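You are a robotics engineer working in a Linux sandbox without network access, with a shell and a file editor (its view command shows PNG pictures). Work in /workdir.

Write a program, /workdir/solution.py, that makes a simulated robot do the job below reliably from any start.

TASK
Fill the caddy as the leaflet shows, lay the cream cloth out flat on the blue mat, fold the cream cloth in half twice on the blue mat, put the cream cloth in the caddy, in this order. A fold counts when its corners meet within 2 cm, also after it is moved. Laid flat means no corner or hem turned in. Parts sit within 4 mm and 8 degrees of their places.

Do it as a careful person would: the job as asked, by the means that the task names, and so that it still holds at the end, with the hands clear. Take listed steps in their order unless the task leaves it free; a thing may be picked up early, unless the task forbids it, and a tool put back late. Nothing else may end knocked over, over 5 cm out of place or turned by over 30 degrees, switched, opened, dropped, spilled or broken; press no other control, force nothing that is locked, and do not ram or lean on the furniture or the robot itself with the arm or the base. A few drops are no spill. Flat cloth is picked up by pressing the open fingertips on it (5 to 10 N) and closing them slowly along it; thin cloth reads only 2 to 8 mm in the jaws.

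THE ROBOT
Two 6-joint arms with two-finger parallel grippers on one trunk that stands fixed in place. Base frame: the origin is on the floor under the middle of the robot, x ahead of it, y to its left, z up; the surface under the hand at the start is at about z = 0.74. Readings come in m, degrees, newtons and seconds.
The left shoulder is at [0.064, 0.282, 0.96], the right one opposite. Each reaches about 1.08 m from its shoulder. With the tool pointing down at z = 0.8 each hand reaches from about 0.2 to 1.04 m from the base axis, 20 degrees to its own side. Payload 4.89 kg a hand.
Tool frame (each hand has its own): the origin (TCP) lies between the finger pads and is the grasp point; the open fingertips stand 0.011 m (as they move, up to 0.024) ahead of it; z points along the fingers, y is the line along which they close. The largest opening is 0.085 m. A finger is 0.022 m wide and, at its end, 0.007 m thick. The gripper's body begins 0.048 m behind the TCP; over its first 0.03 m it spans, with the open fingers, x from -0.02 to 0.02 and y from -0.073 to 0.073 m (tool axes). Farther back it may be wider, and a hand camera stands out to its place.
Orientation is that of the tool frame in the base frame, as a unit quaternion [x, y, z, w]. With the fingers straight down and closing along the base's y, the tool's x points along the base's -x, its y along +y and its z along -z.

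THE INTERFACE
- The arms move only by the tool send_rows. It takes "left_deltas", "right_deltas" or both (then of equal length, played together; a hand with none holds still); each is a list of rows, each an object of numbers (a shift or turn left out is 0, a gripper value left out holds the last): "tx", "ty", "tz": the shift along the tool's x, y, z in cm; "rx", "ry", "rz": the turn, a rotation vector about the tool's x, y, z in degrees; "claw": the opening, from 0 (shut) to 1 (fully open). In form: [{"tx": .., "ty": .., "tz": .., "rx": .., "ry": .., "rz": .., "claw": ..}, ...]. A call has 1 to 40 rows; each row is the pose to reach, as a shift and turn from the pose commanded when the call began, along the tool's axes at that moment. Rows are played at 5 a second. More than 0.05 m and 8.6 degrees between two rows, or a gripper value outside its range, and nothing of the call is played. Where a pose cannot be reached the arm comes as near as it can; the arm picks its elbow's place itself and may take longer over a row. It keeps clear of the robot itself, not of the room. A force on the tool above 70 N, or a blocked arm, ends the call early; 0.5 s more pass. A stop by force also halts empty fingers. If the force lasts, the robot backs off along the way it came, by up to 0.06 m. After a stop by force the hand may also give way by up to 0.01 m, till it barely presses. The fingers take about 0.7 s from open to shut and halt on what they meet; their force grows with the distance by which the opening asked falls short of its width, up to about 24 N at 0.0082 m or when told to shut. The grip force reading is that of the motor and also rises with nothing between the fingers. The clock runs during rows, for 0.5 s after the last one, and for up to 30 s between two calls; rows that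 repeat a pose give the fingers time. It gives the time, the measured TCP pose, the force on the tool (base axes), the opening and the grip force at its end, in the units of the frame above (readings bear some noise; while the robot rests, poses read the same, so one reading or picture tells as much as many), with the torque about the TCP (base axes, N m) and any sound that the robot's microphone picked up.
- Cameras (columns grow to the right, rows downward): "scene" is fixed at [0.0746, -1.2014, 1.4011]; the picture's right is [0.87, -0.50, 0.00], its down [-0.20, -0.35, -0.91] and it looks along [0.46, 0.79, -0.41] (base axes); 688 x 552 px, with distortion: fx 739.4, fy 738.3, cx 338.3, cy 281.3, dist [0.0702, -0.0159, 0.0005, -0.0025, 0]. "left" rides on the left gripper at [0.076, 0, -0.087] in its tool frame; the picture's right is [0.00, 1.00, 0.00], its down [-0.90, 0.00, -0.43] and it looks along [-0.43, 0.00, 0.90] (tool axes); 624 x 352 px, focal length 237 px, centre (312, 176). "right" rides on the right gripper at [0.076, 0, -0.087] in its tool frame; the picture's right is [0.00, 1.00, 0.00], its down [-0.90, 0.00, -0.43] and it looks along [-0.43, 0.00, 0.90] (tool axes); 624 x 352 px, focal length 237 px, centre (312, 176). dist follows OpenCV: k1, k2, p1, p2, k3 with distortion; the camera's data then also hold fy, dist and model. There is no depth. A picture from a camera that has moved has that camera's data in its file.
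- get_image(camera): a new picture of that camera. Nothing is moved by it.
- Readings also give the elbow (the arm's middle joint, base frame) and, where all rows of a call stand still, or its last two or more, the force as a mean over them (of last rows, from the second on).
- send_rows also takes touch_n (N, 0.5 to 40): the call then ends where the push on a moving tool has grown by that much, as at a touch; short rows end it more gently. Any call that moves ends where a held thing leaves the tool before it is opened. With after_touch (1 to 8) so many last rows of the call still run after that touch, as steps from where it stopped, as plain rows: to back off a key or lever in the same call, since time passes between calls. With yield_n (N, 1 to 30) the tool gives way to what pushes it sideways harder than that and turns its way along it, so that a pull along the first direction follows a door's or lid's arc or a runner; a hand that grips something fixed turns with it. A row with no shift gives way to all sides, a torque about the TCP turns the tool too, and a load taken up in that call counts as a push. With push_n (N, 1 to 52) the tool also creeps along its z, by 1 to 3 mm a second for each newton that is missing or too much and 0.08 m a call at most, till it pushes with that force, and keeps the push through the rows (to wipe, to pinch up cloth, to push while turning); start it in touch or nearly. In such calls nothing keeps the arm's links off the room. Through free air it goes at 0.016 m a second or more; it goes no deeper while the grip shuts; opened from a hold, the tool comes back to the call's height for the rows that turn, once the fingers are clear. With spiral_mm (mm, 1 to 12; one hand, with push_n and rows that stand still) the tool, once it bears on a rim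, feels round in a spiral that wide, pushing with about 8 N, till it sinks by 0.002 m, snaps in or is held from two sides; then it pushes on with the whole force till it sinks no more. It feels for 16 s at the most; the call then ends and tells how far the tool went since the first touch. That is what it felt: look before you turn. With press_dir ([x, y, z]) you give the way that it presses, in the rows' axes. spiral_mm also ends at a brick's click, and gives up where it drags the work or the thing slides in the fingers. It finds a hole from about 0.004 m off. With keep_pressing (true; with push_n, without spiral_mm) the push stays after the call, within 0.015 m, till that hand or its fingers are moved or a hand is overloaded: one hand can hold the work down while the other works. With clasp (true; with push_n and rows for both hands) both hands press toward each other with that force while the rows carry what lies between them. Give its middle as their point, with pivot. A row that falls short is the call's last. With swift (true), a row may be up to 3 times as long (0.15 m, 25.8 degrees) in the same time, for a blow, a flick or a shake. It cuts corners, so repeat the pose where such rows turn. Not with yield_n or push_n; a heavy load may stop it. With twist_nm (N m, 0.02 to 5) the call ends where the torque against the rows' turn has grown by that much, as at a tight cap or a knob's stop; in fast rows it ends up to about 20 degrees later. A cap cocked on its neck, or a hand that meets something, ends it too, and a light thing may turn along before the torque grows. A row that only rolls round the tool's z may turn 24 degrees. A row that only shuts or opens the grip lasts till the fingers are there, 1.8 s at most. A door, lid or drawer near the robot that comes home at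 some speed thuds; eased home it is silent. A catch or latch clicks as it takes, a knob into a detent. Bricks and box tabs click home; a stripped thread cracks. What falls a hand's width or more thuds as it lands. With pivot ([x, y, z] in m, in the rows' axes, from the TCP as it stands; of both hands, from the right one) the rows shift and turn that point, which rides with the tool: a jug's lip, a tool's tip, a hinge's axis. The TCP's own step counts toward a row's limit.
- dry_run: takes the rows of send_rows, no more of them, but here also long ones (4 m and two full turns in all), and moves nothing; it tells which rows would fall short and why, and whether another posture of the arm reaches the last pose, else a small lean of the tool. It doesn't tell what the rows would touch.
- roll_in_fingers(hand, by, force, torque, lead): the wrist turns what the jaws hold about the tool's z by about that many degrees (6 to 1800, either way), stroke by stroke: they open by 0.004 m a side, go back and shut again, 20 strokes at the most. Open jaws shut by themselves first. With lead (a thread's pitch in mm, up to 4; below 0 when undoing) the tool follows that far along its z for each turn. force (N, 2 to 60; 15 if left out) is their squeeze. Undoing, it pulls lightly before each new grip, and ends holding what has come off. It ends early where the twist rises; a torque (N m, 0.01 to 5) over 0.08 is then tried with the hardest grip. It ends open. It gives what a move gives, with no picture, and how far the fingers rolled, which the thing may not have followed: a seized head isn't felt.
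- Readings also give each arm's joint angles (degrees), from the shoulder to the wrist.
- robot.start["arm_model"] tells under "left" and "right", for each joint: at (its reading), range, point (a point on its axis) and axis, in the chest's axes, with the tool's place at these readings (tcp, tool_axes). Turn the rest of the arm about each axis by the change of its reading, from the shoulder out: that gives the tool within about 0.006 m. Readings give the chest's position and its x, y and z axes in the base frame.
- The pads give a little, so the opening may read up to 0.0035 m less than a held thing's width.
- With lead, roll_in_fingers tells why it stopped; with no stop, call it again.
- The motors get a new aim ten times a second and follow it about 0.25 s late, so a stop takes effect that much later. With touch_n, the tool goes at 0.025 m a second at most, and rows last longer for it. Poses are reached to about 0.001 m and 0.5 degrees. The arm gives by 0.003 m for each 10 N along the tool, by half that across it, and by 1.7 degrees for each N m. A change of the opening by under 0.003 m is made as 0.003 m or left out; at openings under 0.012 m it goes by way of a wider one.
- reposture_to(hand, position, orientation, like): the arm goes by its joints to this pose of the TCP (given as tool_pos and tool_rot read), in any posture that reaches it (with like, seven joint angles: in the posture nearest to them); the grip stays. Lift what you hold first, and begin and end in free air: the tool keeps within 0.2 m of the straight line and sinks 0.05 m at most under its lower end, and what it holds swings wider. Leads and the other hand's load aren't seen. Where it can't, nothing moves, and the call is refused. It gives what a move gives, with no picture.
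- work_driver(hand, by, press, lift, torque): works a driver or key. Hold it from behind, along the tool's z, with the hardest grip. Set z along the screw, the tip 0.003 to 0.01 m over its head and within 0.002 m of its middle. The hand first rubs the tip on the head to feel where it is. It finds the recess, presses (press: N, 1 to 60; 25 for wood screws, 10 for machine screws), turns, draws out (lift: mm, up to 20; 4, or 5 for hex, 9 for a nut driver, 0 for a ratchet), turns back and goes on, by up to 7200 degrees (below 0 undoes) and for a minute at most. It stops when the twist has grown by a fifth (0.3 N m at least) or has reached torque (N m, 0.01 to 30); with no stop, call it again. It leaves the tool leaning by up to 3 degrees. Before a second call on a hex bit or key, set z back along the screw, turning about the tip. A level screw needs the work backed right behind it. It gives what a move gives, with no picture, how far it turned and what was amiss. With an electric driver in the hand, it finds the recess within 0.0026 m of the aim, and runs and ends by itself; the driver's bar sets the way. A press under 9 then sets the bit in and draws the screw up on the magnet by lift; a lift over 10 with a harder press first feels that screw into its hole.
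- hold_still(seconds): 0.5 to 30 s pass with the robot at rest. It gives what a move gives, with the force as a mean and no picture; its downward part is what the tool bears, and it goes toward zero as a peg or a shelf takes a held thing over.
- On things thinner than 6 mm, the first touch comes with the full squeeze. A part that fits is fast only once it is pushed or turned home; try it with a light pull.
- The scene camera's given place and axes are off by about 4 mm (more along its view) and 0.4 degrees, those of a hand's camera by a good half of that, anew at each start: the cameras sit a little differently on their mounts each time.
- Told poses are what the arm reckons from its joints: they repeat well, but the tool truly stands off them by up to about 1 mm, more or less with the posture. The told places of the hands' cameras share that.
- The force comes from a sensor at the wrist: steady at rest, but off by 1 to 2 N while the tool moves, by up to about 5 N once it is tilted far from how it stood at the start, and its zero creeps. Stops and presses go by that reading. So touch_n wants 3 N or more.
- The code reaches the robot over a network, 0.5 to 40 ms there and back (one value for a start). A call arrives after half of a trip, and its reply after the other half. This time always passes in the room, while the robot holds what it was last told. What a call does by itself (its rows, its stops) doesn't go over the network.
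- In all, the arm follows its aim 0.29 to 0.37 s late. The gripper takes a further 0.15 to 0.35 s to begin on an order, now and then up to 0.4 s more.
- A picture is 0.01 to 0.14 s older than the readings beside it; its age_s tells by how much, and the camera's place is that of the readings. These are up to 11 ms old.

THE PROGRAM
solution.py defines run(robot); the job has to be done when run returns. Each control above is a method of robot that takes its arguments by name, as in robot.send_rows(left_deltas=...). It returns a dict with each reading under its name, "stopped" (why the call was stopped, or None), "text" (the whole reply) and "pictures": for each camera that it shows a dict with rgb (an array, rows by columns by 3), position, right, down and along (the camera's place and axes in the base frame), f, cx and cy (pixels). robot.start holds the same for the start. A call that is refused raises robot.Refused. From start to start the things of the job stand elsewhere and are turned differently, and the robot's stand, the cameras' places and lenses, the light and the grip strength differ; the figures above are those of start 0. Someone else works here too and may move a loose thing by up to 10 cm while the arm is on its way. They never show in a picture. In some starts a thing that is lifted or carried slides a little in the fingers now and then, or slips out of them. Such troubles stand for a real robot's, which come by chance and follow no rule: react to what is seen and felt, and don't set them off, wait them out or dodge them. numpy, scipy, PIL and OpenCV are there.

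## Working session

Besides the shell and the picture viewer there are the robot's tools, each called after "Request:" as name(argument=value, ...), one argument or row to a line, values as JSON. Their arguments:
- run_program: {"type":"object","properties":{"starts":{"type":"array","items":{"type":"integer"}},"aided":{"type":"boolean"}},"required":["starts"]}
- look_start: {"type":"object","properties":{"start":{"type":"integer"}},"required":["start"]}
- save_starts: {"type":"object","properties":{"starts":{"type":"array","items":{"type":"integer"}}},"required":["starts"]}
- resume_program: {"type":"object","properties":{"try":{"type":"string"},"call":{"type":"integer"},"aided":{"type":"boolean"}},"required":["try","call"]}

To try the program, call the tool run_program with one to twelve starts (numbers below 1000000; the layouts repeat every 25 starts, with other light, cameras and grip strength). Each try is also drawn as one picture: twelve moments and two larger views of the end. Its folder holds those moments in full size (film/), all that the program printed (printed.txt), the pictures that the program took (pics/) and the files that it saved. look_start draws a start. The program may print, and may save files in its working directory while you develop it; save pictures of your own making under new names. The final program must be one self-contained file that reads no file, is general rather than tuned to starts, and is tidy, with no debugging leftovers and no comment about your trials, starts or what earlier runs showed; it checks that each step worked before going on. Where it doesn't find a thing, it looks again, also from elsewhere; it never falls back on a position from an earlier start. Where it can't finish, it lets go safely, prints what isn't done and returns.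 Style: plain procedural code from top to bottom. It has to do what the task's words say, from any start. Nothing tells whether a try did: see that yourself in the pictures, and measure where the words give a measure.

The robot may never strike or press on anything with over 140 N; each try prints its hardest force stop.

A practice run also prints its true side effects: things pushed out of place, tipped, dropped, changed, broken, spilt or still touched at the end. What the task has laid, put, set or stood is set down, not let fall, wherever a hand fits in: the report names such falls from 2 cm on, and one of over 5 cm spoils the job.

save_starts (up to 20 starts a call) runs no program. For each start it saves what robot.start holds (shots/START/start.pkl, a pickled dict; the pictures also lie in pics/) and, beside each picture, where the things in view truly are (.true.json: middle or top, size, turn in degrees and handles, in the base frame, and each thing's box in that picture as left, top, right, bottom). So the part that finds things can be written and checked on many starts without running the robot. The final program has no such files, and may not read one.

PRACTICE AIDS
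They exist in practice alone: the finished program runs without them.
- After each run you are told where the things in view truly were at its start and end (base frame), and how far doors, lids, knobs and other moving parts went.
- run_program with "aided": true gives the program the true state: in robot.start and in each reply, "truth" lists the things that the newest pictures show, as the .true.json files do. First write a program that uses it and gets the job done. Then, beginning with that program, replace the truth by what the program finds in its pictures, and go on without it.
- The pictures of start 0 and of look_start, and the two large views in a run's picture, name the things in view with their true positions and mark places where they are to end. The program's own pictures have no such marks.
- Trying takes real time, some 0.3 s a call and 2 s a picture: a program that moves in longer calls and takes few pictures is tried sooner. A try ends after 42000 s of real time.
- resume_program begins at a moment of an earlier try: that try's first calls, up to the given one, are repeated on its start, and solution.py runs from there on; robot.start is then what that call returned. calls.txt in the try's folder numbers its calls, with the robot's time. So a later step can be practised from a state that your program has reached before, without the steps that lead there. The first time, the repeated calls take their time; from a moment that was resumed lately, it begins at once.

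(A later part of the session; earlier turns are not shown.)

View /workdir/view/a.png

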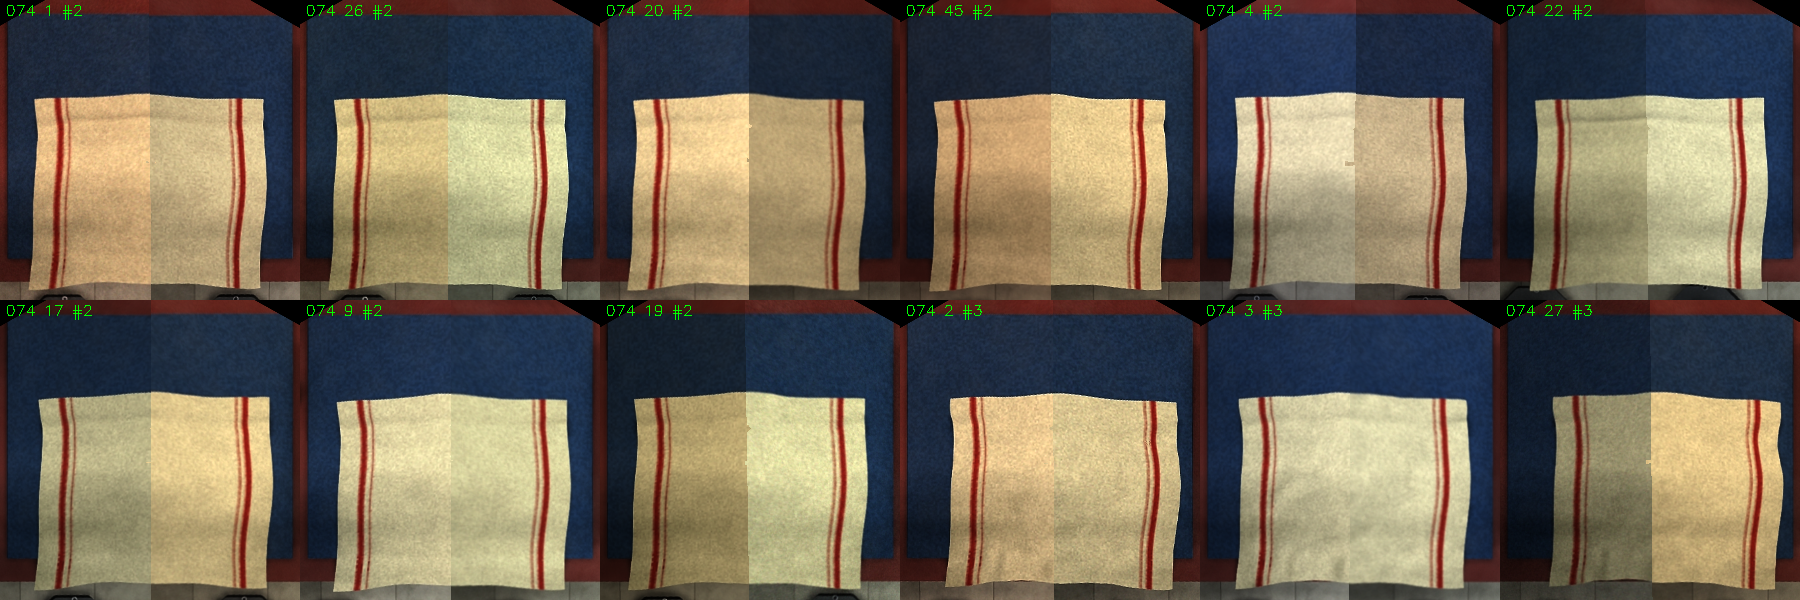

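```bash
cd /workdir && wc -l src/*.py && cat src/60_cloth.py
```

```text
  103 src/10_head.py
  244 src/20_vision.py
  193 src/30_findparts.py
   60 src/35_findcloth.py
  157 src/40_motion.py
  394 src/50_parts.py
  388 src/60_cloth.py
   20 src/90_run.py
 1559 total


# ---------------------------------------------------------------- handling cloth

def fingertips(hand, tip, rot, opening):
    """The waypoint that sets the fingertips down on a place. The hand tilts in the pads' plane if it has to reach."""
    ways = []
    for tilt in (0, 5, -5, 10, -10, 15, -15, 20, -20, 25, -25, 30, -30, 35, -35):
        axes = rot * turn('y', tilt)
        place = tip - axes.apply(UP * ahead(opening)) + UP * 0.011 * abs(axes.apply((1, 0, 0))[2])
        ways.append((min(reach_left(hand, place, axes), 0.012), place, axes))
    return *max(ways, key=itemgetter(0))[1:], opening


def tip_of(hand):
    tcp, axes = pose(hand)
    return tcp + axes.apply(UP * ahead(width(hand)))


def cloth_floor(xy):
    """The height of flat cloth under a fingertip at this place."""
    return 0.001 + (MAT_Z if on_mat(xy, 0.012) else TABLE_Z)


def press(spots, opening, force):
    """Presses fingertips on the cloth; spots gives a place and a rotation for each hand."""
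    goals = {hand: fingertips(hand, at(xy, cloth_floor(xy)), rot, opening) for hand, (xy, rot) in spots.items()}
    if min(clearance(place + rot.apply(hand_points(opening))) for place, rot, _ in goals.values()) < 0.003:
        raise Trouble('there is no room for the hands at the cloth')
    together({hand: (place + UP * 0.06, rot, opening) for hand, (place, rot, _) in goals.items()})
    play({hand: stay(hand, opening, 2) for hand in spots})
    together({hand: (place + UP * 0.035, rot, opening) for hand, (place, rot, _) in goals.items()})
    together({hand: (place + UP * 0.003, rot, opening) for hand, (place, rot, _) in goals.items()}, step=0.005, touch_n=7)
    for _ in range(6):
        play({hand: stay(hand, opening) for hand in spots}, push_n=force)
        if all(reading(hand, 'contact_force')[2] > 0.6 * force for hand in spots):
            return
    raise Trouble('the fingertips did not meet the cloth')


def holds_cloth(hand):
    return 0.0004 < width(hand) < 0.014 and reading(hand, 'finger_force') > 1.5


def check_hold(hands):
    log('  hold?', [(width(h), reading(h, 'finger_force')) for h in hands])
    if not all(holds_cloth(hand) for hand in hands):
        raise Trouble('the cloth is not in the fingers')


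def shut(hands):
    """Shuts the fingers and eases them off the ground, whose friction keeps them from gripping fully."""
    play({hand: stay(hand, 0, 1) for hand in hands})
    log('  shut', [(width(h), reading(h, 'finger_force')) for h in hands])
    play({hand: [(pose(hand)[0] + UP * 0.003, pose(hand)[1], 0)] * 6 for hand in hands})
    check_hold(hands)


def pinch(spots):
    """Pinches up a ridge of cloth with each hand."""
    press(spots, PINCH, 7)
    play({hand: sum((stay(hand, opening, 1) for opening in (0.027, 0.020, 0.0135)), []) + stay(hand, 0.007, 4)
          for hand in spots}, push_n=7)
    shut(spots)


def drag(spots, shifts, force=4):
    """Presses shut fingertips on the cloth and draws them along, but never from the table against the mat's edge."""
    press({hand: (xy, fingertips(hand, at(xy + shifts[hand], TABLE_Z), rot, 0)[1]) for hand, (xy, rot) in spots.items()},
          0, force)
    goals = {}
    for hand in spots:
        way = np.linspace(0, 1, 30)[:, None] * at(shifts[hand], 0)
        blocked = on_mat(tip_of(hand) + way, 0.013) & ~on_mat(tip_of(hand), 0.009)
        goals[hand] = [(pose(hand)[0] + way[max(np.argmax(blocked) - 1, 0) if blocked.any() else -1], None, None)]
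    move(goals, step=0.008, push_n=force)
    move({hand: [(pose(hand)[0] + UP * 0.04, None, None)] for hand in spots})


def side_by_side(x, y, z, spread, lean=0.0, opening=0.0):
    """Waypoints for both hands, closing along x with their cameras outward."""
    return {hand: fingertips(hand, np.array([x, y + side * spread / 2, z]), turn('y', -lean) * down(-90 * side), opening)
            for hand, side in HANDS.items()}


def together(*stages, **options):
    """Takes the hands through stages, each of which holds a waypoint for each hand."""
    return move({hand: [stage[hand] for stage in stages] for hand in stages[0]}, **options)


def see_cloth(middle):
    """The cloth's outline from both hands' cameras."""
    views = side_by_side(middle[0], middle[1], 0.93, 0.2, opening=FULL_OPEN)
    move({hand: way_to(hand, *view) for hand, view in views.items()})
    outline = cloth_outline(*[look(hand) for hand in HANDS])
    if outline is None:
        raise Trouble('the cloth is not where it was')
    S['cloth'] = outline
    log('  cloth', area_of(outline), cloth_report(corners_of(outline)))
    return outline


# ---------------------------------------------------------------- laying the cloth flat

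def stretch(outline):
    """Draws the far corners of a crumpled cloth away from the rest and from each other."""
    corners = corners_of(outline)
    x = corners[[0, 3], 0].mean() + CLOTH_SIZE[0]
    y = S['mat'][1] - CLOTH_SIZE[1] / 2 if on_mat(corners[1:3], -0.02).all() else corners[1, 1] + 0.005
    goals = {'right': (x, y), 'left': (x, y + CLOTH_SIZE[1])}
    starts = {'right': corners[1], 'left': corners[2]}
    drag({hand: (starts[hand] - (0.014, 0.02 * side), down(-90 * side)) for hand, side in HANDS.items()},
         {hand: goals[hand] - starts[hand] for hand in HANDS}, 6)


def lay_out(outline):
    """Hangs the cloth from its far corners and draws it onto the mat. Slanted fingers keep its hem from tucking under."""
    inset = 0.04
    _, right, left, _ = corners_of(outline)
    along = unit(left - right)
    outward = np.array([along[1], -along[0]])
    spots, full = {}, CLOTH_SIZE[1] - 0.003
    for (hand, side), corner in zip(HANDS.items(), (left, right)):
        for margin in (0.024, 0.03, 0.018, 0.036, 0.042, 0.048, 0.054):
            spots[hand] = corner - outward * inset - along * side * margin, down(heading(outward) - 90 * side)
            if on_mat(spots[hand][0], 0.014) == on_mat(spots[hand][0], -0.006):
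                break
        full -= margin
    pinch(spots)
    (x, y), spread = np.mean([tip_of(hand) for hand in HANDS], 0)[:2], np.linalg.norm(tip_of('left') - tip_of('right'))
    full, hang = min(full, spread + 0.03), CLOTH_SIZE[0] - inset - PINCH / 2
    near, middle = S['mat'][:2] - (MAT_HALF[0] + 0.017, 0)
    together({hand: (pose(hand)[0] + UP * 0.03, None, 0) for hand in HANDS},
             side_by_side(x - 0.06, y, 0.77 + hang, min(spread, full)),
             side_by_side(near - 0.03, middle, 0.77 + hang, full), step=0.035)
    log('  hang', [(width(h), reading(h, 'finger_force')) for h in HANDS], cloth_report())
    end = near + hang + 0.02
    together(*[side_by_side(x, middle, z, full, lean) for x, z, lean in
               ((near - 0.02, MAT_Z + hang, 0), (end - 0.08, 0.805, 22), (end, 0.779, 45))], step=0.025)
    together(side_by_side(end - 0.003, middle, 0.756, full, 45), step=0.006)
    slip_off(HANDS)


def draw_to_edge(outline):
    """Slides the cloth toward the robot till its near hem is just over the table's edge."""
    corners = dict(zip(HANDS, corners_of(outline)[[3, 0]]))
    drag({hand: (corners[hand] + (0.04, -0.03 * side), down(-90 * side)) for hand, side in HANDS.items()},
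         {hand: np.array([S['edge'] - OVERHANG - corners[hand][0], 0.001 * side]) for hand, side in HANDS.items()})


def lay_back(outline):
    """Hangs the cloth from its near hem, held by its faces, and draws it onto the mat from the far side."""
    right, _, _, left = corners_of(outline)[:, 1]
    scoop({'left': left - 0.022, 'right': right + 0.022})
    hang, half = CLOTH_SIZE[0] - 0.018, (left - right) / 2 - 0.022

    def held_at(x, height, lean):
        return flatwise({hand: S['mat'][:2] + (x, side * half + 0.004) for hand, side in HANDS.items()}, MAT_Z + height, lean)

    together(held_at(-0.19, 0.09, 15), held_at(-0.1, hang + 0.025, 0), held_at(0.155, hang + 0.025, 0), step=0.025)
    log('  hang', cloth_report())
    together(held_at(0.15, hang - 0.005, 0), held_at(0.06, hang - 0.055, 0), held_at(-0.055, 0.11, 20),
             held_at(-0.11, 0.04, 40), held_at(-0.125, 0.009, 45), step=0.015)
    slip_off(HANDS)


def is_flat(outline):
    corners = corners_of(outline)
    sides = np.linalg.norm(corners - np.roll(corners, 1, 0), axis=1)
    log('  sides', sides * 1000, area_of(outline) / CLOTH_SIZE.prod())
    return ((np.abs(sides - np.tile(CLOTH_SIZE[::-1], 2)) < 0.009).all() and on_mat(corners).all()
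            and area_of(outline) > 0.94 * CLOTH_SIZE.prod())


def lay_flat(outline):
    _, right, left, _ = corners_of(outline)
    if area_of(outline) < 0.65 * CLOTH_SIZE.prod() or np.linalg.norm(left - right) < CLOTH_SIZE[1] - 0.045:
        stretch(outline)
        outline = see_cloth(outline.mean(0) + (0.05, 0.04))
    lay_out(outline)
    draw_to_edge(see_cloth(S['mat']))
    lay_back(see_cloth(S['mat'] - (0.15, 0, 0)))
    return see_cloth(S['mat'])


# ---------------------------------------------------------------- folding the cloth

def first_fold(outline):
    """Lifts the cloth by the line between its stripes and lays it down doubled, its near end just over the table's edge."""
    corners = corners_of(outline)
    middle = corners.mean(0)
    along = unit(corners[1:3].mean(0) - middle)
    ends = [edge_at(outline, middle, sign * along) - sign * 0.018 * along for sign in (-1, 1)]
    hands = sorted(HANDS, key=lambda hand: reach_left(hand, at(ends[1], 0.8), down()))
    together({hand: fingertips(hand, at(end + (0, 0.1 * HANDS[hand]), 0.9), down(), PINCH) for hand, end in zip(hands, ends)})
    pinch({hand: (end, down(heading(along))) for hand, end in zip(hands, ends)})
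    log('  mid', hands, cloth_report(), [tip_of(h) - S['mat'] for h in hands])
    hang, spread = (CLOTH_SIZE[1] - PINCH) / 2, np.linalg.norm(tip_of('left') - tip_of('right'))
    start = min(-0.1 - 0.6 * max(S['mat'][0] - 0.7, 0), S['mat'][1])
    end = start + hang + 0.02

    def crease_at(y, z, roll=0, opening=0.0):
        near = np.array([S['edge'] + 0.018 - OVERHANG, y, z])
        return {hand: fingertips(hand, tip, down(0, 0, roll), opening)
                for hand, tip in zip(hands, (near, near + turn('z', 1.5).apply((spread, 0, 0))))}

    together({hand: fingertips(hand, at(tip_of(hand), 0.76 + hang), down(), 0) for hand in hands},
             crease_at(start - 0.03, 0.76 + hang), step=0.03)
    log('  hang', [(width(h), reading(h, 'finger_force')) for h in HANDS], cloth_report())
    together(crease_at(start - 0.01, MAT_Z + hang), crease_at(end - 0.05, 0.79, -15), crease_at(end, 0.753, -30), step=0.015)
    log('  laid', cloth_report())
    together(*[crease_at(y, z, -30, 0.015) for y, z in [(end, 0.753)] * 2 + [(end + 0.025, 0.785)]], step=0.015)
    together({hand: fingertips(hand, at(tip_of(hand) + (-0.02, 0.09 * side, 0), 0.86), down(), 0.015)
              for hand, side in HANDS.items()}, step=0.03)
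    return see_cloth((S['edge'] + 0.125, end - hang / 2))


def flatwise(tips, z, lean, opening=0.0, yaw=0.0):
    """Waypoints that put the nearer finger's tip of one hand, or of the left and the right one, at their places."""
    ways = {}
    for (hand, tip), side in zip(tips.items(), (1, -1)):
        rot = turn('z', yaw) * turn('y', -lean) * turn('x', -6 * side * (len(tips) - 1)) * down(-90 * side)
        ways[hand] = at(tip, z) + rot.apply((0, side * opening / 2, -ahead(opening))), rot, opening
    return ways


def scoop(ys):
    """Takes the cloth's overhanging end by its faces, at a y for each hand. Gives the places of the fingertips."""
    def end_at(x, apart=0.0):
        return {hand: np.array([S['edge'] + x, y + apart * HANDS[hand]]) for hand, y in ys.items()}

    together(flatwise(end_at(-0.05, 0.04), 0.84, 20, 0.07), *[flatwise(end_at(-0.03), z, SCOOP_LEAN, 0.07) for z in (0.76, 0.714)])
    together(*[flatwise(end_at(-0.003), 0.714, SCOOP_LEAN, 0.07)] * 2, step=0.012)
    if len(ys) == 1: look('right')  # DEV
    together(*[flatwise(end_at(x), z, SCOOP_LEAN, opening) for x, z, opening in
               [(-0.003, 0.732, 0.055), (-0.003, 0.748, 0.04)]
               + [(0.008, 0.749, opening) for opening in (0.04, 0.03, 0.02, 0.01, 0.006, 0.006, 0.006)]], step=0.008)
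    play({hand: stay(hand, 0, 1) for hand in ys})
    log('  scooped', cloth_report())
    check_hold(ys)
    return end_at(0.008)


def second_fold(outline):
    """Hangs the doubled cloth from its overhanging end, lays its other end at the mat's near edge and folds back onto that."""
    near = corners_of(outline)[0]
    crease = edge_at(outline, near + (0.03, 0.08), np.array([0, 1.0]))
    grips = scoop({'left': crease[1] - 0.018, 'right': near[1] + 0.017})
    hang, end = CLOTH_SIZE[0] - 0.018, np.array([S['mat'][0] - MAT_HALF[0], near[1]])

    def held_at(x, height, lean):
        return flatwise({hand: end + (x, tip[1] - near[1]) for hand, tip in grips.items()}, MAT_Z + height, lean)

    def folded_back(angles):
        return [held_at(0.029 + 0.115 * (1 + np.cos(a)), 0.009 + 0.09 * np.sin(a), np.degrees(a) / 2 - 45)
                for a in np.radians(angles)]

    together(held_at(-0.01, 0.09, 15), held_at(0, hang + 0.02, 0), step=0.02)
    log('  hang', cloth_report())
    together(held_at(0.005, hang - 0.005, 0), held_at(0.095, hang - 0.055, 0), held_at(0.21, 0.11, 0), step=0.015)
    end = end + (0.012, 0)
    together(*folded_back(range(90, 151, 15)), step=0.015)
    seen = cloth_outline(look('right'))
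    if seen is not None:
        end = seen[np.argmax(seen @ (-1, -1) - (np.linalg.norm(seen - end, axis=1) > 0.05))]
    log('  end', end - S['mat'][:2], cloth_report())
    together(*folded_back((165, 180)), step=0.01)
    log('  placed', cloth_report())
    slip_off(HANDS)
    return see_cloth(end + (0.07, 0.085))


def slip_off(hands):
    """Opens the fingers a little and draws them back off the cloth's end."""
    move({hand: [(pose(hand)[0] + UP * rise - pose(hand)[1].apply(UP * back), None, 0.015)
                 for back, rise in [(0, 0.002)] * 3 + [(0.035, 0.002), (0.035, 0.05)]] for hand in hands}, step=0.015)


# ---------------------------------------------------------------- putting the cloth in the caddy

def rake(crease, shift):
    """Pushes the twice folded cloth toward the robot by its crease. Slanted fingers keep it from rolling up."""
    def behind(x, z):
        return fingertips('right', at(crease + (x, 0), MAT_Z + z), down(0, 20), FULL_OPEN)

    send('right', *behind(0.024, 0.06))
    move({'right': [behind(0.024, 0.01), behind(0.024, 0.002)]}, step=0.02)
    move({'right': [behind(-shift, 0.002)]}, step=0.008)
    log('  pushed', shift, reading('right', 'contact_force'), cloth_report())
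    move({'right': [behind(0.03 - shift, 0.01), behind(0.04 - shift, 0.06)]}, step=0.02)


def take_folded(outline, inset):
    """Pushes the folded cloth till its open side is just over the table's edge, and takes all four layers there."""
    corners = corners_of(outline)
    crease = np.mean([edge_at(outline, corners.mean(0) + (0, side * 0.046), np.array([1.0, 0])) for side in (-1, 1)], 0)
    gap, side, least = corners[0, 0] - S['edge'], corners[0, 1], 0.0125
    shift = gap + OVERHANG - 0.003 if gap > 0.01 else 0
    for _ in range(6):
        rake(crease, shift)
        pic = look_from('right', np.array([S['edge'] + 0.01, side + 0.04, 0.9]), down(90, -20))
        outline = cloth_outline(pic)
        if outline is None:
            break
        side = corners_of(outline)[0, 1]
        overhang = overhang_in(pic, side + inset)
        log('  overhang', overhang, cloth_report())
        if overhang > least:
            grip = scoop({'right': side + inset})['right']
            look('right')  # DEV
            if width('right') > 0.0024:
                return grip
            slip_off(['right'])
            least += 0.003
        shift += max(least + 0.003 - overhang, 0)
    raise Trouble("the folded cloth could not be taken at the table's edge")


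def tow(grip, inset):
    """Swings the held cloth round toward the caddy, draws it over the wall and lays it on the bin's floor."""
    place, rot = S['caddy']
    goal, inward = place + rot.apply(BIN_MIDDLE + (0.08 - inset, 0, 0)), heading(rot.apply((0, 1, 0)))

    def held_at(tip, yaw):
        z = np.interp(rot.inv().apply(tip - goal)[1], (-0.045, -0.025, 0.02, 0.09, 0.17, 0.22, 0.28),
                      (0.753, 0.762, 0.78, 0.8, 0.8, 0.775, 0.755))
        return flatwise({'right': tip}, z, SCOOP_LEAN - yaw / 10, 0, yaw)

    pivot = np.array([0.085, 0.06, 0])
    together(*[held_at(at(grip, 0) + pivot - turn('z', yaw).apply(pivot) - (0, yaw * 0.0005, 0), yaw)
               for yaw in range(0, 71, 10)], step=0.015)
    log('  turned', tip_of('right') - goal, cloth_report())
    before = rot.inv().apply(tip_of('right') - goal)[1] - 0.02
    together(*[held_at(goal + rot.apply((x, y, 0)), inward + yaw) for x, y, yaw in
               ((-0.06, 0.28, -20), (-0.05, 0.22, -20), (-0.045, 0.17, -20), (-0.035, 0.09, -15), (-0.015, 0.02, -5),
                (0, -0.025, 0), (0, -0.045, 0)) if y < before], step=0.015)
    look('right')  # DEV
    log('  laid', width('right'), cloth_report())
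    check_hold(['right'])
    slip_off(['right'])


def stow(outline):
    inset = 0.04
    locate_caddy()
    tow(take_folded(outline, inset), inset)
    place, rot = S['caddy']
    pic = look_from('right', place + rot.apply(BIN_MIDDLE + (0.02, 0, 0.17)), down(0, -20))
    log('  END', cloth_report())
    if not lies_in_bin(pic):
        raise Trouble('the cloth is not in the bin')


def folds_in(outline):
    """How often the cloth has been folded, by the size of its outline; None if it is neither flat nor neatly folded."""
    size = np.sort(cv2.minAreaRect(np.float32(outline))[1])
    log('  size', size * 1000, area_of(outline) / size.prod())
    if is_flat(outline):
        return 0
    for folds, neat in ((1, (0.178, 0.272)), (2, (0.147, 0.176))):
        if (np.abs(size - neat) < 0.028).all() and area_of(outline) > 0.82 * size.prod():
            return folds


def fold_and_stow():
    """Takes the cloth through its steps. After each, the cloth's outline tells which one is due."""
    steps, outline = [lay_flat, first_fold, second_fold, stow], None
    for _ in range(10):
        try:
            if outline is None:
                locate_cloth()
                outline = see_cloth(S['cloth'].mean(0) + (0.03, 0))
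            folds = folds_in(outline)
            S['done'] = 0 if folds is None or folds > S['done'] else folds + 1
            step = steps[S['done']]
            log('STEP', step.__name__)
            S['steps'] = S.get('steps', 0) + 1  # DEV
            if S['steps'] > 6: return  # DEV
            outline = step(outline)
            if step is stow:
                S['done'] += 1
                return
        except Trouble as trouble:
            print('Trying again:', trouble)
            log('TROUBLE', trouble, [pose(h)[0] for h in HANDS])
            free_hands()
            outline = None
    raise Trouble('the cloth could not be folded and put away')
```

```bash
cd /workdir && cat src/90_run.py && cat dev/c1.py && cat dev/devlog.py && cat dev/g.sh
```

```text
# ---------------------------------------------------------------- the job

def run(robot):
    S.clear()
    S.update(robot=robot, now=robot.start, mount={hand: np.zeros(6) for hand in HANDS}, parts={}, filled=0, done=0)
    try:
        survey()
        fill_caddy()
        fold_and_stow()
    except Exception as trouble:
        import traceback; log('GAVE UP', traceback.format_exc())  # DEV
        print('Stopped:', trouble)
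    try:
        free_hands()
    except Trouble as trouble:
        print('The hands could not be lifted clear:', trouble)
    left = [f'put the {part.name} in the caddy' for part in PARTS[S['filled']:]] + CLOTH_STEPS[S['done']:]
    print('Not done: ' + '; '.join(left) if left else 'Done.')

def run(robot):
    quick_start(robot)
    S.update(filled=0, done=0)
    S['leaflet'] = at(S['mat'][:2] + (0.23, -0.05), TABLE_Z), Rot.identity()
    S['cloth'] = np.array([[0, 0], [1, 0], [1, 1], [0, 1.]]); S['filled'] = 5
    S['steps'] = 2
    try:
        fold_and_stow()
    except Trouble as trouble:
        log('GAVE UP', trouble)
_locate_caddy = locate_caddy
def locate_caddy():
    _locate_caddy(); S['parts'] = {}


import os, time
np.set_printoptions(precision=4, suppress=True, linewidth=200)
_NAMES = {'starch bottle': 'blue starch bottle', 'stain stick': 'yellow stain stick', 'clothes brush': 'round clothes brush', 'lint roll': 'green lint roll', 'stopper': 'orange stopper'}
def log(*a):
    t = S['now']['time'] if 'now' in S else 0
    line = f'{t:6.1f} ' + ' '.join(f'{x:.4g}' if isinstance(x, float) else str(x) for x in a)
    if 'robot' in S:
        with open('log.txt', 'a') as f: f.write(line + '\n')
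    elif S.get('verbose'): print(line)
def truth_of(part, place, rot):
    name = _NAMES[part.name] if part else 'caddy'
    T = [t for t in S.get('truth') or [] if t['name'] == name and 'centre' in t]
    if not T: return ''
    c = middle_of(part, place, rot) if part else place + UP * 0.032
    return f"| err {np.round((c - T[0]['centre']) * 1000, 1)} tilt {T[0]['tilt']}"
def true_cloth():
    T = [t for t in S.get('truth') or S['now'].get('truth') or [] if t['name'] == 'cream cloth']
    return T[0] if T else None
def variant():
    return int(os.getcwd().split('start')[-1]) // 25
def dump(hand, reply):
    import pickle, inspect
    S['truth'] = reply.get('truth')
    S['n'] = S.get('n', 0) + 1
    d = {k: v for k, v in S.items() if k not in ('robot', 'now', 'held')}
    d['now'] = {k: v for k, v in S['now'].items() if k not in ('pictures', 'arm_model')}
    if 'held' in S: d['held'] = (S['held'][0], S['held'][1].name, *S['held'][2:])
    who = [f.function for f in inspect.stack()[2:5] if f.function != 'look_from'][0]
    pickle.dump((hand, dict(reply['pictures'][hand]), d), open(f"d{S['n']:03d}_{who}.pkl", 'wb'))
def restore(robot, f):
    import pickle, glob
    d = pickle.load(open(sorted(glob.glob('/workdir/runs/' + f))[-1], 'rb'))[2]
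    S.clear(); S.update(d); S.update(robot=robot, now=robot.start)
    if 'held' in S: S['held'] = (S['held'][0], {p.name: p for p in PARTS}[S['held'][1]], *S['held'][2:])
def cloth_truth():
    T = [t for t in (S['now'].get('truth') or []) if t['name'] == 'cream cloth']
    T = T or [t for t in (S.get('truth') or []) if t['name'] == 'cream cloth']
    return T[0] if T else None
def cloth_report(seen=None):
    t = cloth_truth()
    if t is None: return ''
    C = np.array(t['own_corners'])[[1, 2, 3, 0]]
    s = f"true {np.round((C - S['mat']) * 1000).astype(int).tolist()} open {t['lies_open']} top {t['top_z']}"
    D = np.linalg.norm(C[:, None] - C[None], axis=-1) * 1000
    if D.max() < 120:
        return f"at {np.round((C.mean(0) - S['mat']) * 1000).astype(int).tolist()} {np.round((C - C.mean(0)) * 1000).astype(int).tolist()} top {t['top_z']} SPREAD {D.max():.0f}"
    elif D[1, 2] < 100: s += f" B-T near {np.round((C[3] - C[0]) * 1000)} far {np.round((C[2] - C[1])[:2] * 1000)}"
    elif D[0, 1] < 150: s += f" PAIRS {np.round((C[0] - C[1])[:2] * 1000)} {np.round((C[3] - C[2])[:2] * 1000)}"
    else: s += f" sides {D[0,1]:.0f} {D[1,2]:.0f} {D[2,3]:.0f} {D[3,0]:.0f}"
    if seen is not None: s += f" seen-true {np.round((seen - C[:, :2]) * 1000).astype(int).tolist()}"
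    return s
def quick_start(robot):
    """skips the parts: mat, caddy from the truth, cameras calibrated on the mat"""
    S.clear()
    S.update(robot=robot, now=robot.start, mount={hand: np.zeros(6) for hand in HANDS}, parts={}, filled=0)
    S['mat'] = np.array([t for t in robot.start['truth'] if t['name'] == 'blue mat'][0]['top'])
    S['caddy'] = at(S['mat'][:2] + (-0.015, -0.37), TABLE_Z), Rot.identity()
    for hand, side in HANDS.items():
        calibrate(hand, mat_outline, S['mat'], Rot.identity(), (0.0003, 0.0003, 0, 0, 0, 0),
              [((0, 0.05 * side, 0.24), down(0, -20)), ((0, 0.02 * side, 0.19), down(-90 * side, -10)), ((0, 0.02 * side, 0.19), down(-45 * side, 5))])
    locate_edge()
def spread_true():
    C = np.array(cloth_truth()['own_corners'])
    return np.linalg.norm(C[:, None] - C[None], axis=-1).max()
#!/bin/bash
# g.sh RUN regex [starts]: compact log lines
r=$1; re=$2; shift 2
for d in runs/${r}_start*; do s=${d##*start}; [ $# -gt 0 ] && ! [[ " $* " == *" $s "* ]] && continue
echo "== $s"; grep -E "$re" $d/log.txt | sed -E 's/array\(([^)]*)\)/\1/g; s/np.float64\(([^)]*)\)/\1/g; s/, /,/g; s/ +/ /g; s/ open [0-9.]+//; s/top 0\./top /; s/\[ /[/g; s/\. / /g; s/\.\]/]/g; s/ seen-true.*//' | cut -c1-${W:-200}; done
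```

```bash
cd /workdir && cat src/10_head.py src/40_motion.py src/35_findcloth.py
```

```text
"""Fills the ironing caddy, lays the cloth flat on the mat, folds it twice and puts it in the caddy."""
import re
from collections import namedtuple
from itertools import product
from operator import itemgetter

import cv2
import numpy as np
from scipy.optimize import least_squares
from scipy.spatial.transform import Rotation as Rot

UP = np.array([0.0, 0.0, 1.0])
TABLE_Z, MAT_Z = 0.740, 0.744
MAT_HALF = np.array([0.18, 0.21])
CLOTH_SIZE = np.array([0.282, 0.340])
LEAFLET_HALF, LEAFLET_SLOPE = 0.21, np.array([0.45, 0.0, 0.893])
FULL_OPEN, PINCH, OVERHANG, SCOOP_LEAN = 0.085, 0.034, 0.014, 42
HANDS = {'left': 1, 'right': -1}
CLOTH_STEPS = ['lay the cloth flat', 'fold it once', 'fold it again', 'put it in the caddy']

# The caddy, from the middle of its underside.
CADDY_HALF = np.array([0.15, 0.13])
RIM_Z, FLOOR_Z, PEG_Z = 0.035, 0.005, 0.0637
BIN_MIDDLE = np.array([-0.037, 0.0, FLOOR_Z])
BIN_HALF = np.array([0.107, 0.124])
HOLES = [((0.108, 0.094, RIM_Z), 0.022), ((0.108, 0.034, RIM_Z), 0.013), ((0.108, -0.028, RIM_Z), 0.018)]
PEG, PEG_RADIUS = np.array([0.111, -0.0914, 0.0]), 0.0153

# A part is a body of revolution made of convex pieces, each a list of (height, radius) in mm.
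# grip: height of the TCP on it; seat: its foot's place in the caddy; mouth: the height at which it enters.
Part = namedtuple('Part', 'name colours pieces height radius grip seat mouth')
PARTS = BOTTLE, STICK, BRUSH, ROLL, STOPPER = [
    Part('starch bottle', ('blue', 'white'),
         [[(0, 20.7), (84.8, 20.8), (89.8, 19.2), (100, 12)], [(104, 13.3), (124.5, 13.3), (126, 12)]],
         0.126, 0.021, 0.084, (0.108, 0.094, FLOOR_Z), RIM_Z),
    Part('stain stick', ('yellow',), [[(0, 10), (1.8, 11.7), (63, 11.7)], [(63, 12.2), (90.7, 12.2), (92.2, 10.7)]],
         0.092, 0.012, 0.075, (0.108, 0.034, FLOOR_Z), RIM_Z),
    Part('clothes brush', ('brown', 'dark'),
         [[(0, 13), (3.6, 16.5), (32, 16.5), (45, 11.7)], [(45, 11.7), (62, 11.7)],
          [(62, 11.7), (72.6, 17.8), (81.8, 17.8)], [(81.8, 17.2), (105.6, 20.4)]],
         0.106, 0.020, 0.085, (0.108, -0.028, FLOOR_Z), RIM_Z),
    Part('lint roll', ('green',), [[(0, 23), (100, 23)], [(99.5, 16), (99.6, 16)]],
         0.100, 0.023, 0.080, PEG + UP * FLOOR_Z, PEG_Z),
    Part('stopper', ('orange',), [[(0, 14), (14, 14)], [(14, 23.5), (23.5, 23.5), (25, 22)]],
         0.025, 0.0235, 0.036, PEG + UP * (FLOOR_Z + 0.086), FLOOR_Z + 0.100),
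]
ROLL_GRIP = 0.0405  # The roll is a soft tube: squeezed harder than to this opening, it no longer fits its peg.

# Means and spreads of log(red/green), log(blue/green) and log brightness relative to the table's.
COLOURS = {
    'table': ((0.42, -0.10, 0.0), (0.07, 0.07, 0.45)),
    'mat': ((-0.20, 0.18, 0.0), (0.06, 0.06, 0.45)),
    'cloth': ((0.05, -0.17, 0.6), (0.05, 0.05, 0.40)),
    'white': ((0.02, -0.06, 0.7), (0.05, 0.05, 0.40)),
    'dark': ((0.02, -0.05, -0.8), (0.07, 0.09, 0.55)),
    'blue': ((-0.50, 0.40, -0.2), (0.13, 0.10, 0.45)),
    'yellow': ((0.26, -1.35, -0.1), (0.10, 0.38, 0.50)),
    'brown': ((0.47, -0.46, -0.7), (0.10, 0.13, 0.40)),
    'green': ((-0.37, -0.30, -0.1), (0.10, 0.10, 0.60)),
    'orange': ((0.70, -0.80, 0.1), (0.12, 0.20, 0.45)),
}

# What the program has learnt so far: the robot, its last reply, the cameras' corrections, mat and caddy.
S = {}


class Trouble(Exception):
    """A step did not work; the message says how."""


# ---------------------------------------------------------------- geometry

def unit(v):
    v = np.asarray(v, float)
    return v / np.linalg.norm(v)


def at(xy, z):
    return np.array([xy[0], xy[1], z], float)


def turn(axis, degrees):
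    return Rot.from_euler(axis, degrees, degrees=True)


def down(yaw=0.0, lean=0.0, roll=0.0):
    """Fingers down, closing along y; lean points them toward +x, roll toward +y, then yaw turns all that."""
    return turn('z', yaw) * turn('x', roll) * turn('y', 180 - lean)


def ahead(opening):
    """How far the fingertips stand ahead of the TCP."""
    return 0.024 - 0.013 * (opening / FULL_OPEN) ** 2.6


def heading(v):
    return np.degrees(np.arctan2(v[1], v[0]))


def grid(*axes):
    return np.stack(np.meshgrid(*axes, indexing='ij'), -1)




# ---------------------------------------------------------------- moving

def reading(hand, name):
    return np.array(S['now'][f'{hand}_{name}'], float)


def pose(hand):
    return reading(hand, 'tool_pos'), Rot.from_quat(reading(hand, 'tool_rot'))


def width(hand):
    return float(reading(hand, 'gripper_width'))


def play(paths, **options):
    """Plays rows of (place, rotation, opening) for one or both hands. Tells whether it ended on a touch."""
    first, count = 0, max(len(path) for path in paths.values())
    while first < count:
        for hand, path in paths.items():
            tcp, axes = pose(hand)
            options[hand + '_deltas'] = rows = []
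            for k in range(first, min(first + 40, count)):
                place, rot, opening = path[min(k, len(path) - 1)]
                place = within_reach(hand, place, rot, 0)
                numbers = *axes.inv().apply(place - tcp) * 100, *(axes.inv() * rot).as_rotvec(degrees=True)
                rows.append(dict(zip(('tx', 'ty', 'tz', 'rx', 'ry', 'rz'), map(float, numbers))))
                if opening is not None:
                    rows[-1]['claw'] = float(np.clip(opening / FULL_OPEN, 0, 1))
        try:
            S['now'] = S['robot'].send_rows(**options)
        except S['robot'].Refused as refusal:
            raise Trouble(f'a move was refused: {refusal}')
        stopped = S['now']['stopped']
        if stopped and 'as much as was asked' in stopped:
            return True
        if stopped and 'left the tool' in stopped and 'held' not in S:  # Cloth that settles in the fingers does this too.
            log('  SETTLED', stopped, [(width(h), reading(h, 'finger_force')) for h in paths])
            first += max(int(re.search(r'row (\d+)|$', stopped).group(1) or 40) - 2, 1)
        elif stopped:
            raise Trouble(stopped)
        else:
            first += 40
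    return False


def move(goals, step=0.045, **options):
    """Takes one or both hands along straight lines through lists of (place, rotation, opening).

    None keeps a value. Tells whether the move ended on a touch."""
    paths = {hand: [(*pose(hand), None)] for hand in goals}
    for k in range(max(len(way) for way in goals.values())):
        legs = {}
        for hand, way in goals.items():
            (start, before, _), (place, rot, opening) = paths[hand][-1], way[min(k, len(way) - 1)]
            turns = [(down().inv() * r).as_rotvec(degrees=True) for r in (before, before if rot is None else rot)]
            legs[hand] = np.array([start, start if place is None else place]), np.array(turns), opening
        count = 1 + int(max(max(np.linalg.norm(places[1] - places[0]) / step, np.linalg.norm(turns[1] - turns[0]) / 8)
                            for places, turns, _ in legs.values()))
        for hand, (places, turns, opening) in legs.items():
            paths[hand] += [(place, down() * Rot.from_rotvec(twist, degrees=True), opening) for place, twist
                            in zip(np.linspace(*places, count + 1)[1:], np.linspace(*turns, count + 1)[1:])]
    if play({hand: path[1:] for hand, path in paths.items()}, **options):
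        return True
    for hand, path in paths.items():
        miss = (pose(hand)[0] - path[-1][0])[:2 if 'push_n' in options else 3]
        if np.linalg.norm(miss) > 0.012:
            log('short', hand, miss, ' '.join(l for l in S['now']['text'].splitlines() if not l.startswith(('left_','right_','chest','time')) or 'joint' in l)[:700])
            raise Trouble(f'the {hand} hand fell short of its goal')
    return False


def stay(hand, opening, rows=3):
    return [(*pose(hand), opening)] * rows


def way_to(hand, place, rot, opening, height=0.94):
    """Waypoints that lead up, across in front of the leaflet, and down to a pose."""
    start = pose(hand)[0]
    if np.linalg.norm((place - start)[:2]) < 0.02 and (pose(hand)[1].inv() * rot).magnitude() < 0.1:
        return [(place, rot, opening)]
    first, last = (at(p, max(p[2], height)) for p in (start, place))
    front = S['mat'][0] + 0.16 if 'mat' in S else np.inf
    before, after = (np.minimum(p, (front, np.inf, np.inf)) for p in (first, last))
    return [(first, None, None), (before, None, opening), (after, rot, opening), (last, rot, opening),
            (place, rot, opening)]


def send(hand, place, rot, opening=FULL_OPEN):
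    """Takes a hand to a pose and the other one out of its way."""
    other = 'left' if hand == 'right' else 'right'
    goals = {hand: way_to(hand, place, rot, opening)}
    side = HANDS[other]
    if side * (pose(other)[0][1] - place[1]) < 0.33 or pose(other)[0][2] < 0.92:
        y = side * max(side * pose(other)[0][1], side * place[1] + 0.36)
        goals[other] = way_to(other, np.array([0.56, np.clip(y, -0.62, 0.52), 0.98]), down(), FULL_OPEN)
    move(goals)


def look(hand):
    reply = S['robot'].get_image(camera=hand)
    dump(hand, reply)  # DEV
    return prepared(reply['pictures'][hand], width(hand), S['mount'][hand])


def look_from(hand, place, rot):
    send(hand, within_reach(hand, place, rot), rot)
    return look(hand)


def reach_left(hand, place, rot):
    """By how much the arm could stretch further at this pose; below 0 where it is out of reach."""
    side, fingers = HANDS[hand], rot.apply(UP)
    wrist = place - 0.242 * fingers - (0.06, 0.42 * side, 0.96)
    bearing = np.arctan2(wrist[1], wrist[0]) + side * np.arcsin(0.133 / max(np.hypot(*wrist[:2]), 0.14))
    across = np.array([-np.sin(bearing), np.cos(bearing), 0])
    return 0.817 - np.linalg.norm(wrist - across * (wrist @ across) - 0.1 * unit(np.cross(fingers, across)))


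def within_reach(hand, place, rot, spare=0.008):
    """The place, drawn in toward the arm as far as it has to be."""
    for _ in range(10):
        lack = spare - reach_left(hand, place, rot)
        if lack <= 0:
            break
        place = place - (lack + 0.0005) * unit(at(place[:2] - (0.06, 0.42 * HANDS[hand]), 0))
    return place


def hand_points(opening):
    """Points on the outside of the fingers, the gripper's body and the camera, in the tool's axes."""
    half = opening / 2
    flank = [(half, ahead(opening)), (half + 0.008, ahead(opening)), (half + 0.016, -0.015), (half + 0.03, -0.035),
             (0.073, -0.05), (0.06, -0.09)]
    return np.array([(x, side * y, z) for side in (-1, 1) for x in (-0.011, 0.011) for y, z in flank]
                    + [(x, 0, z) for x in (-0.04, 0.04) for z in (-0.08, -0.14, -0.2)]
                    + [(x, y, z) for x, z in ((0.06, -0.08), (0.095, -0.075)) for y in (-0.025, 0, 0.025)])


def clearance(points, skip=None):
    """How far the nearest of the points is from the leaflet, the caddy, a heap of cloth and the parts but skip."""
    points = points.reshape(-1, 3)
    place, rot = S['caddy']
    local = rot.inv().apply(points - place)
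    outside = (np.abs(local[:, :2]) - CADDY_HALF).max(1)
    inside = (BIN_HALF - np.abs(local - BIN_MIDDLE)[:, :2]).min(1)
    gaps = [from_leaflet(points), np.max([outside, inside, local[:, 2] - RIM_Z], 0).min()]
    if S['filled'] < len(PARTS) and area_of(S['cloth']) < 0.7 * CLOTH_SIZE.prod():
        low, high = at(S['cloth'].min(0), 0), at(S['cloth'].max(0), TABLE_Z + 0.05)
        gaps.append(np.maximum(low - points, points - high).max(1).min())
    for part in PARTS:
        if part is not skip and part.name in S['parts']:
            place, rot = S['parts'][part.name]
            x, y, z = rot.inv().apply(points - place).T
            gaps.append(np.max([np.hypot(x, y) - part.radius, z - part.height, -z], 0).min())
    return min(gaps)


# ---------------------------------------------------------------- finding the cloth

def cloth_outline(*pics):
    """The outline of the cloth on the table and the mat, as points a millimetre apart; None if it isn't seen.

    Each place is judged from the nearest camera that sees it."""
    points = at((S['edge'], S['mat'][1]), MAT_Z) + grid(np.arange(0.005, 0.5, 0.001), np.arange(-0.23, 0.62, 0.001), [0.001])[:, :, 0]
    covers, distances = [], []
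    for pic in pics:
        uv = project(pic, points)
        maps = {name: sample(values * pic['clear'], uv) for name, values in pic['maps'].items()}
        stripes = maps['table'] + maps['orange'] + maps['brown'] + 0.5 * maps['white']
        covers.append(maps['cloth'] + stripes * on_mat(points, -0.003))
        distances.append(np.linalg.norm(points - pic['position'], axis=-1) + (sample(pic['clear'], uv) < 0.99))
    cover = np.choose(np.argmin(distances, 0), covers)
    mask = cv2.morphologyEx(np.uint8(cover > 0.5), cv2.MORPH_OPEN, np.ones((3, 3)))
    mask = cv2.morphologyEx(mask, cv2.MORPH_CLOSE, cv2.getStructuringElement(cv2.MORPH_ELLIPSE, (25, 25)))
    contours, _ = cv2.findContours(mask, cv2.RETR_EXTERNAL, cv2.CHAIN_APPROX_NONE)
    contour = max(contours, key=cv2.contourArea, default=None)
    if contour is None or cv2.contourArea(contour) < 5000:
        return None
    return points[contour[:, 0, 1], contour[:, 0, 0], :2]


def area_of(outline):
    return cv2.contourArea(np.float32(outline))


def corners_of(outline):
    """The near right, far right, far left and near left corner of an outline."""
    slant = (cv2.minAreaRect(np.float32(outline))[2] + 45) % 90 - 45
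    diagonals = turn('z', slant).apply([(-1, -1, 0), (1, -1, 0), (1, 1, 0), (-1, 1, 0)])[:, :2]
    return np.array([outline[reach > reach.max() - 0.0008].mean(0) for reach in diagonals @ outline.T])


def edge_at(outline, point, direction):
    """The outermost place at which a line from a point in some direction meets the outline."""
    along, across = (outline - point) @ direction, (outline - point) @ (-direction[1], direction[0])
    return point + direction * along[np.abs(across) < max(0.003, np.abs(across).min() + 0.001)].max()


def overhang_in(pic, y):
    """How far the cloth, which is brighter than table and floor but for its stripes, reaches beyond the table's edge near some y."""
    reaches = np.arange(-0.085, 0.045, 0.001)
    points = grid(S['edge'] - reaches, y + np.arange(-0.03, 0.031, 0.002), [TABLE_Z])[:, :, 0]
    brightness = np.percentile(sample(np.float32(pic['tint'][..., 2]), project(pic, points)), 60, axis=1)
    return reaches[np.argmax(brightness < np.median(brightness[:25]) - 0.3)]


def lies_in_bin(pic):
    """Whether the cloth covers as much of the bin's floor as it should, and none of the walls."""
    place, rot = S['caddy']
    floor = BIN_MIDDLE + grid(*[np.linspace(-half, half, 30) for half in BIN_HALF - 0.008], [0])[:, :, 0]
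    walls = np.array([run + normal * 0.008 for normal, run in rectangle_sides(CADDY_HALF, RIM_Z, 0.015)])
    inside, outside = (np.mean(sample(pic['maps']['cloth'] * pic['clear'], project(pic, place + points @ rot.as_matrix().T)) > 0.5)
                       for points in (floor, walls))
    log('  in bin', inside, outside)
    return inside > 0.2 and outside < 0.1
```

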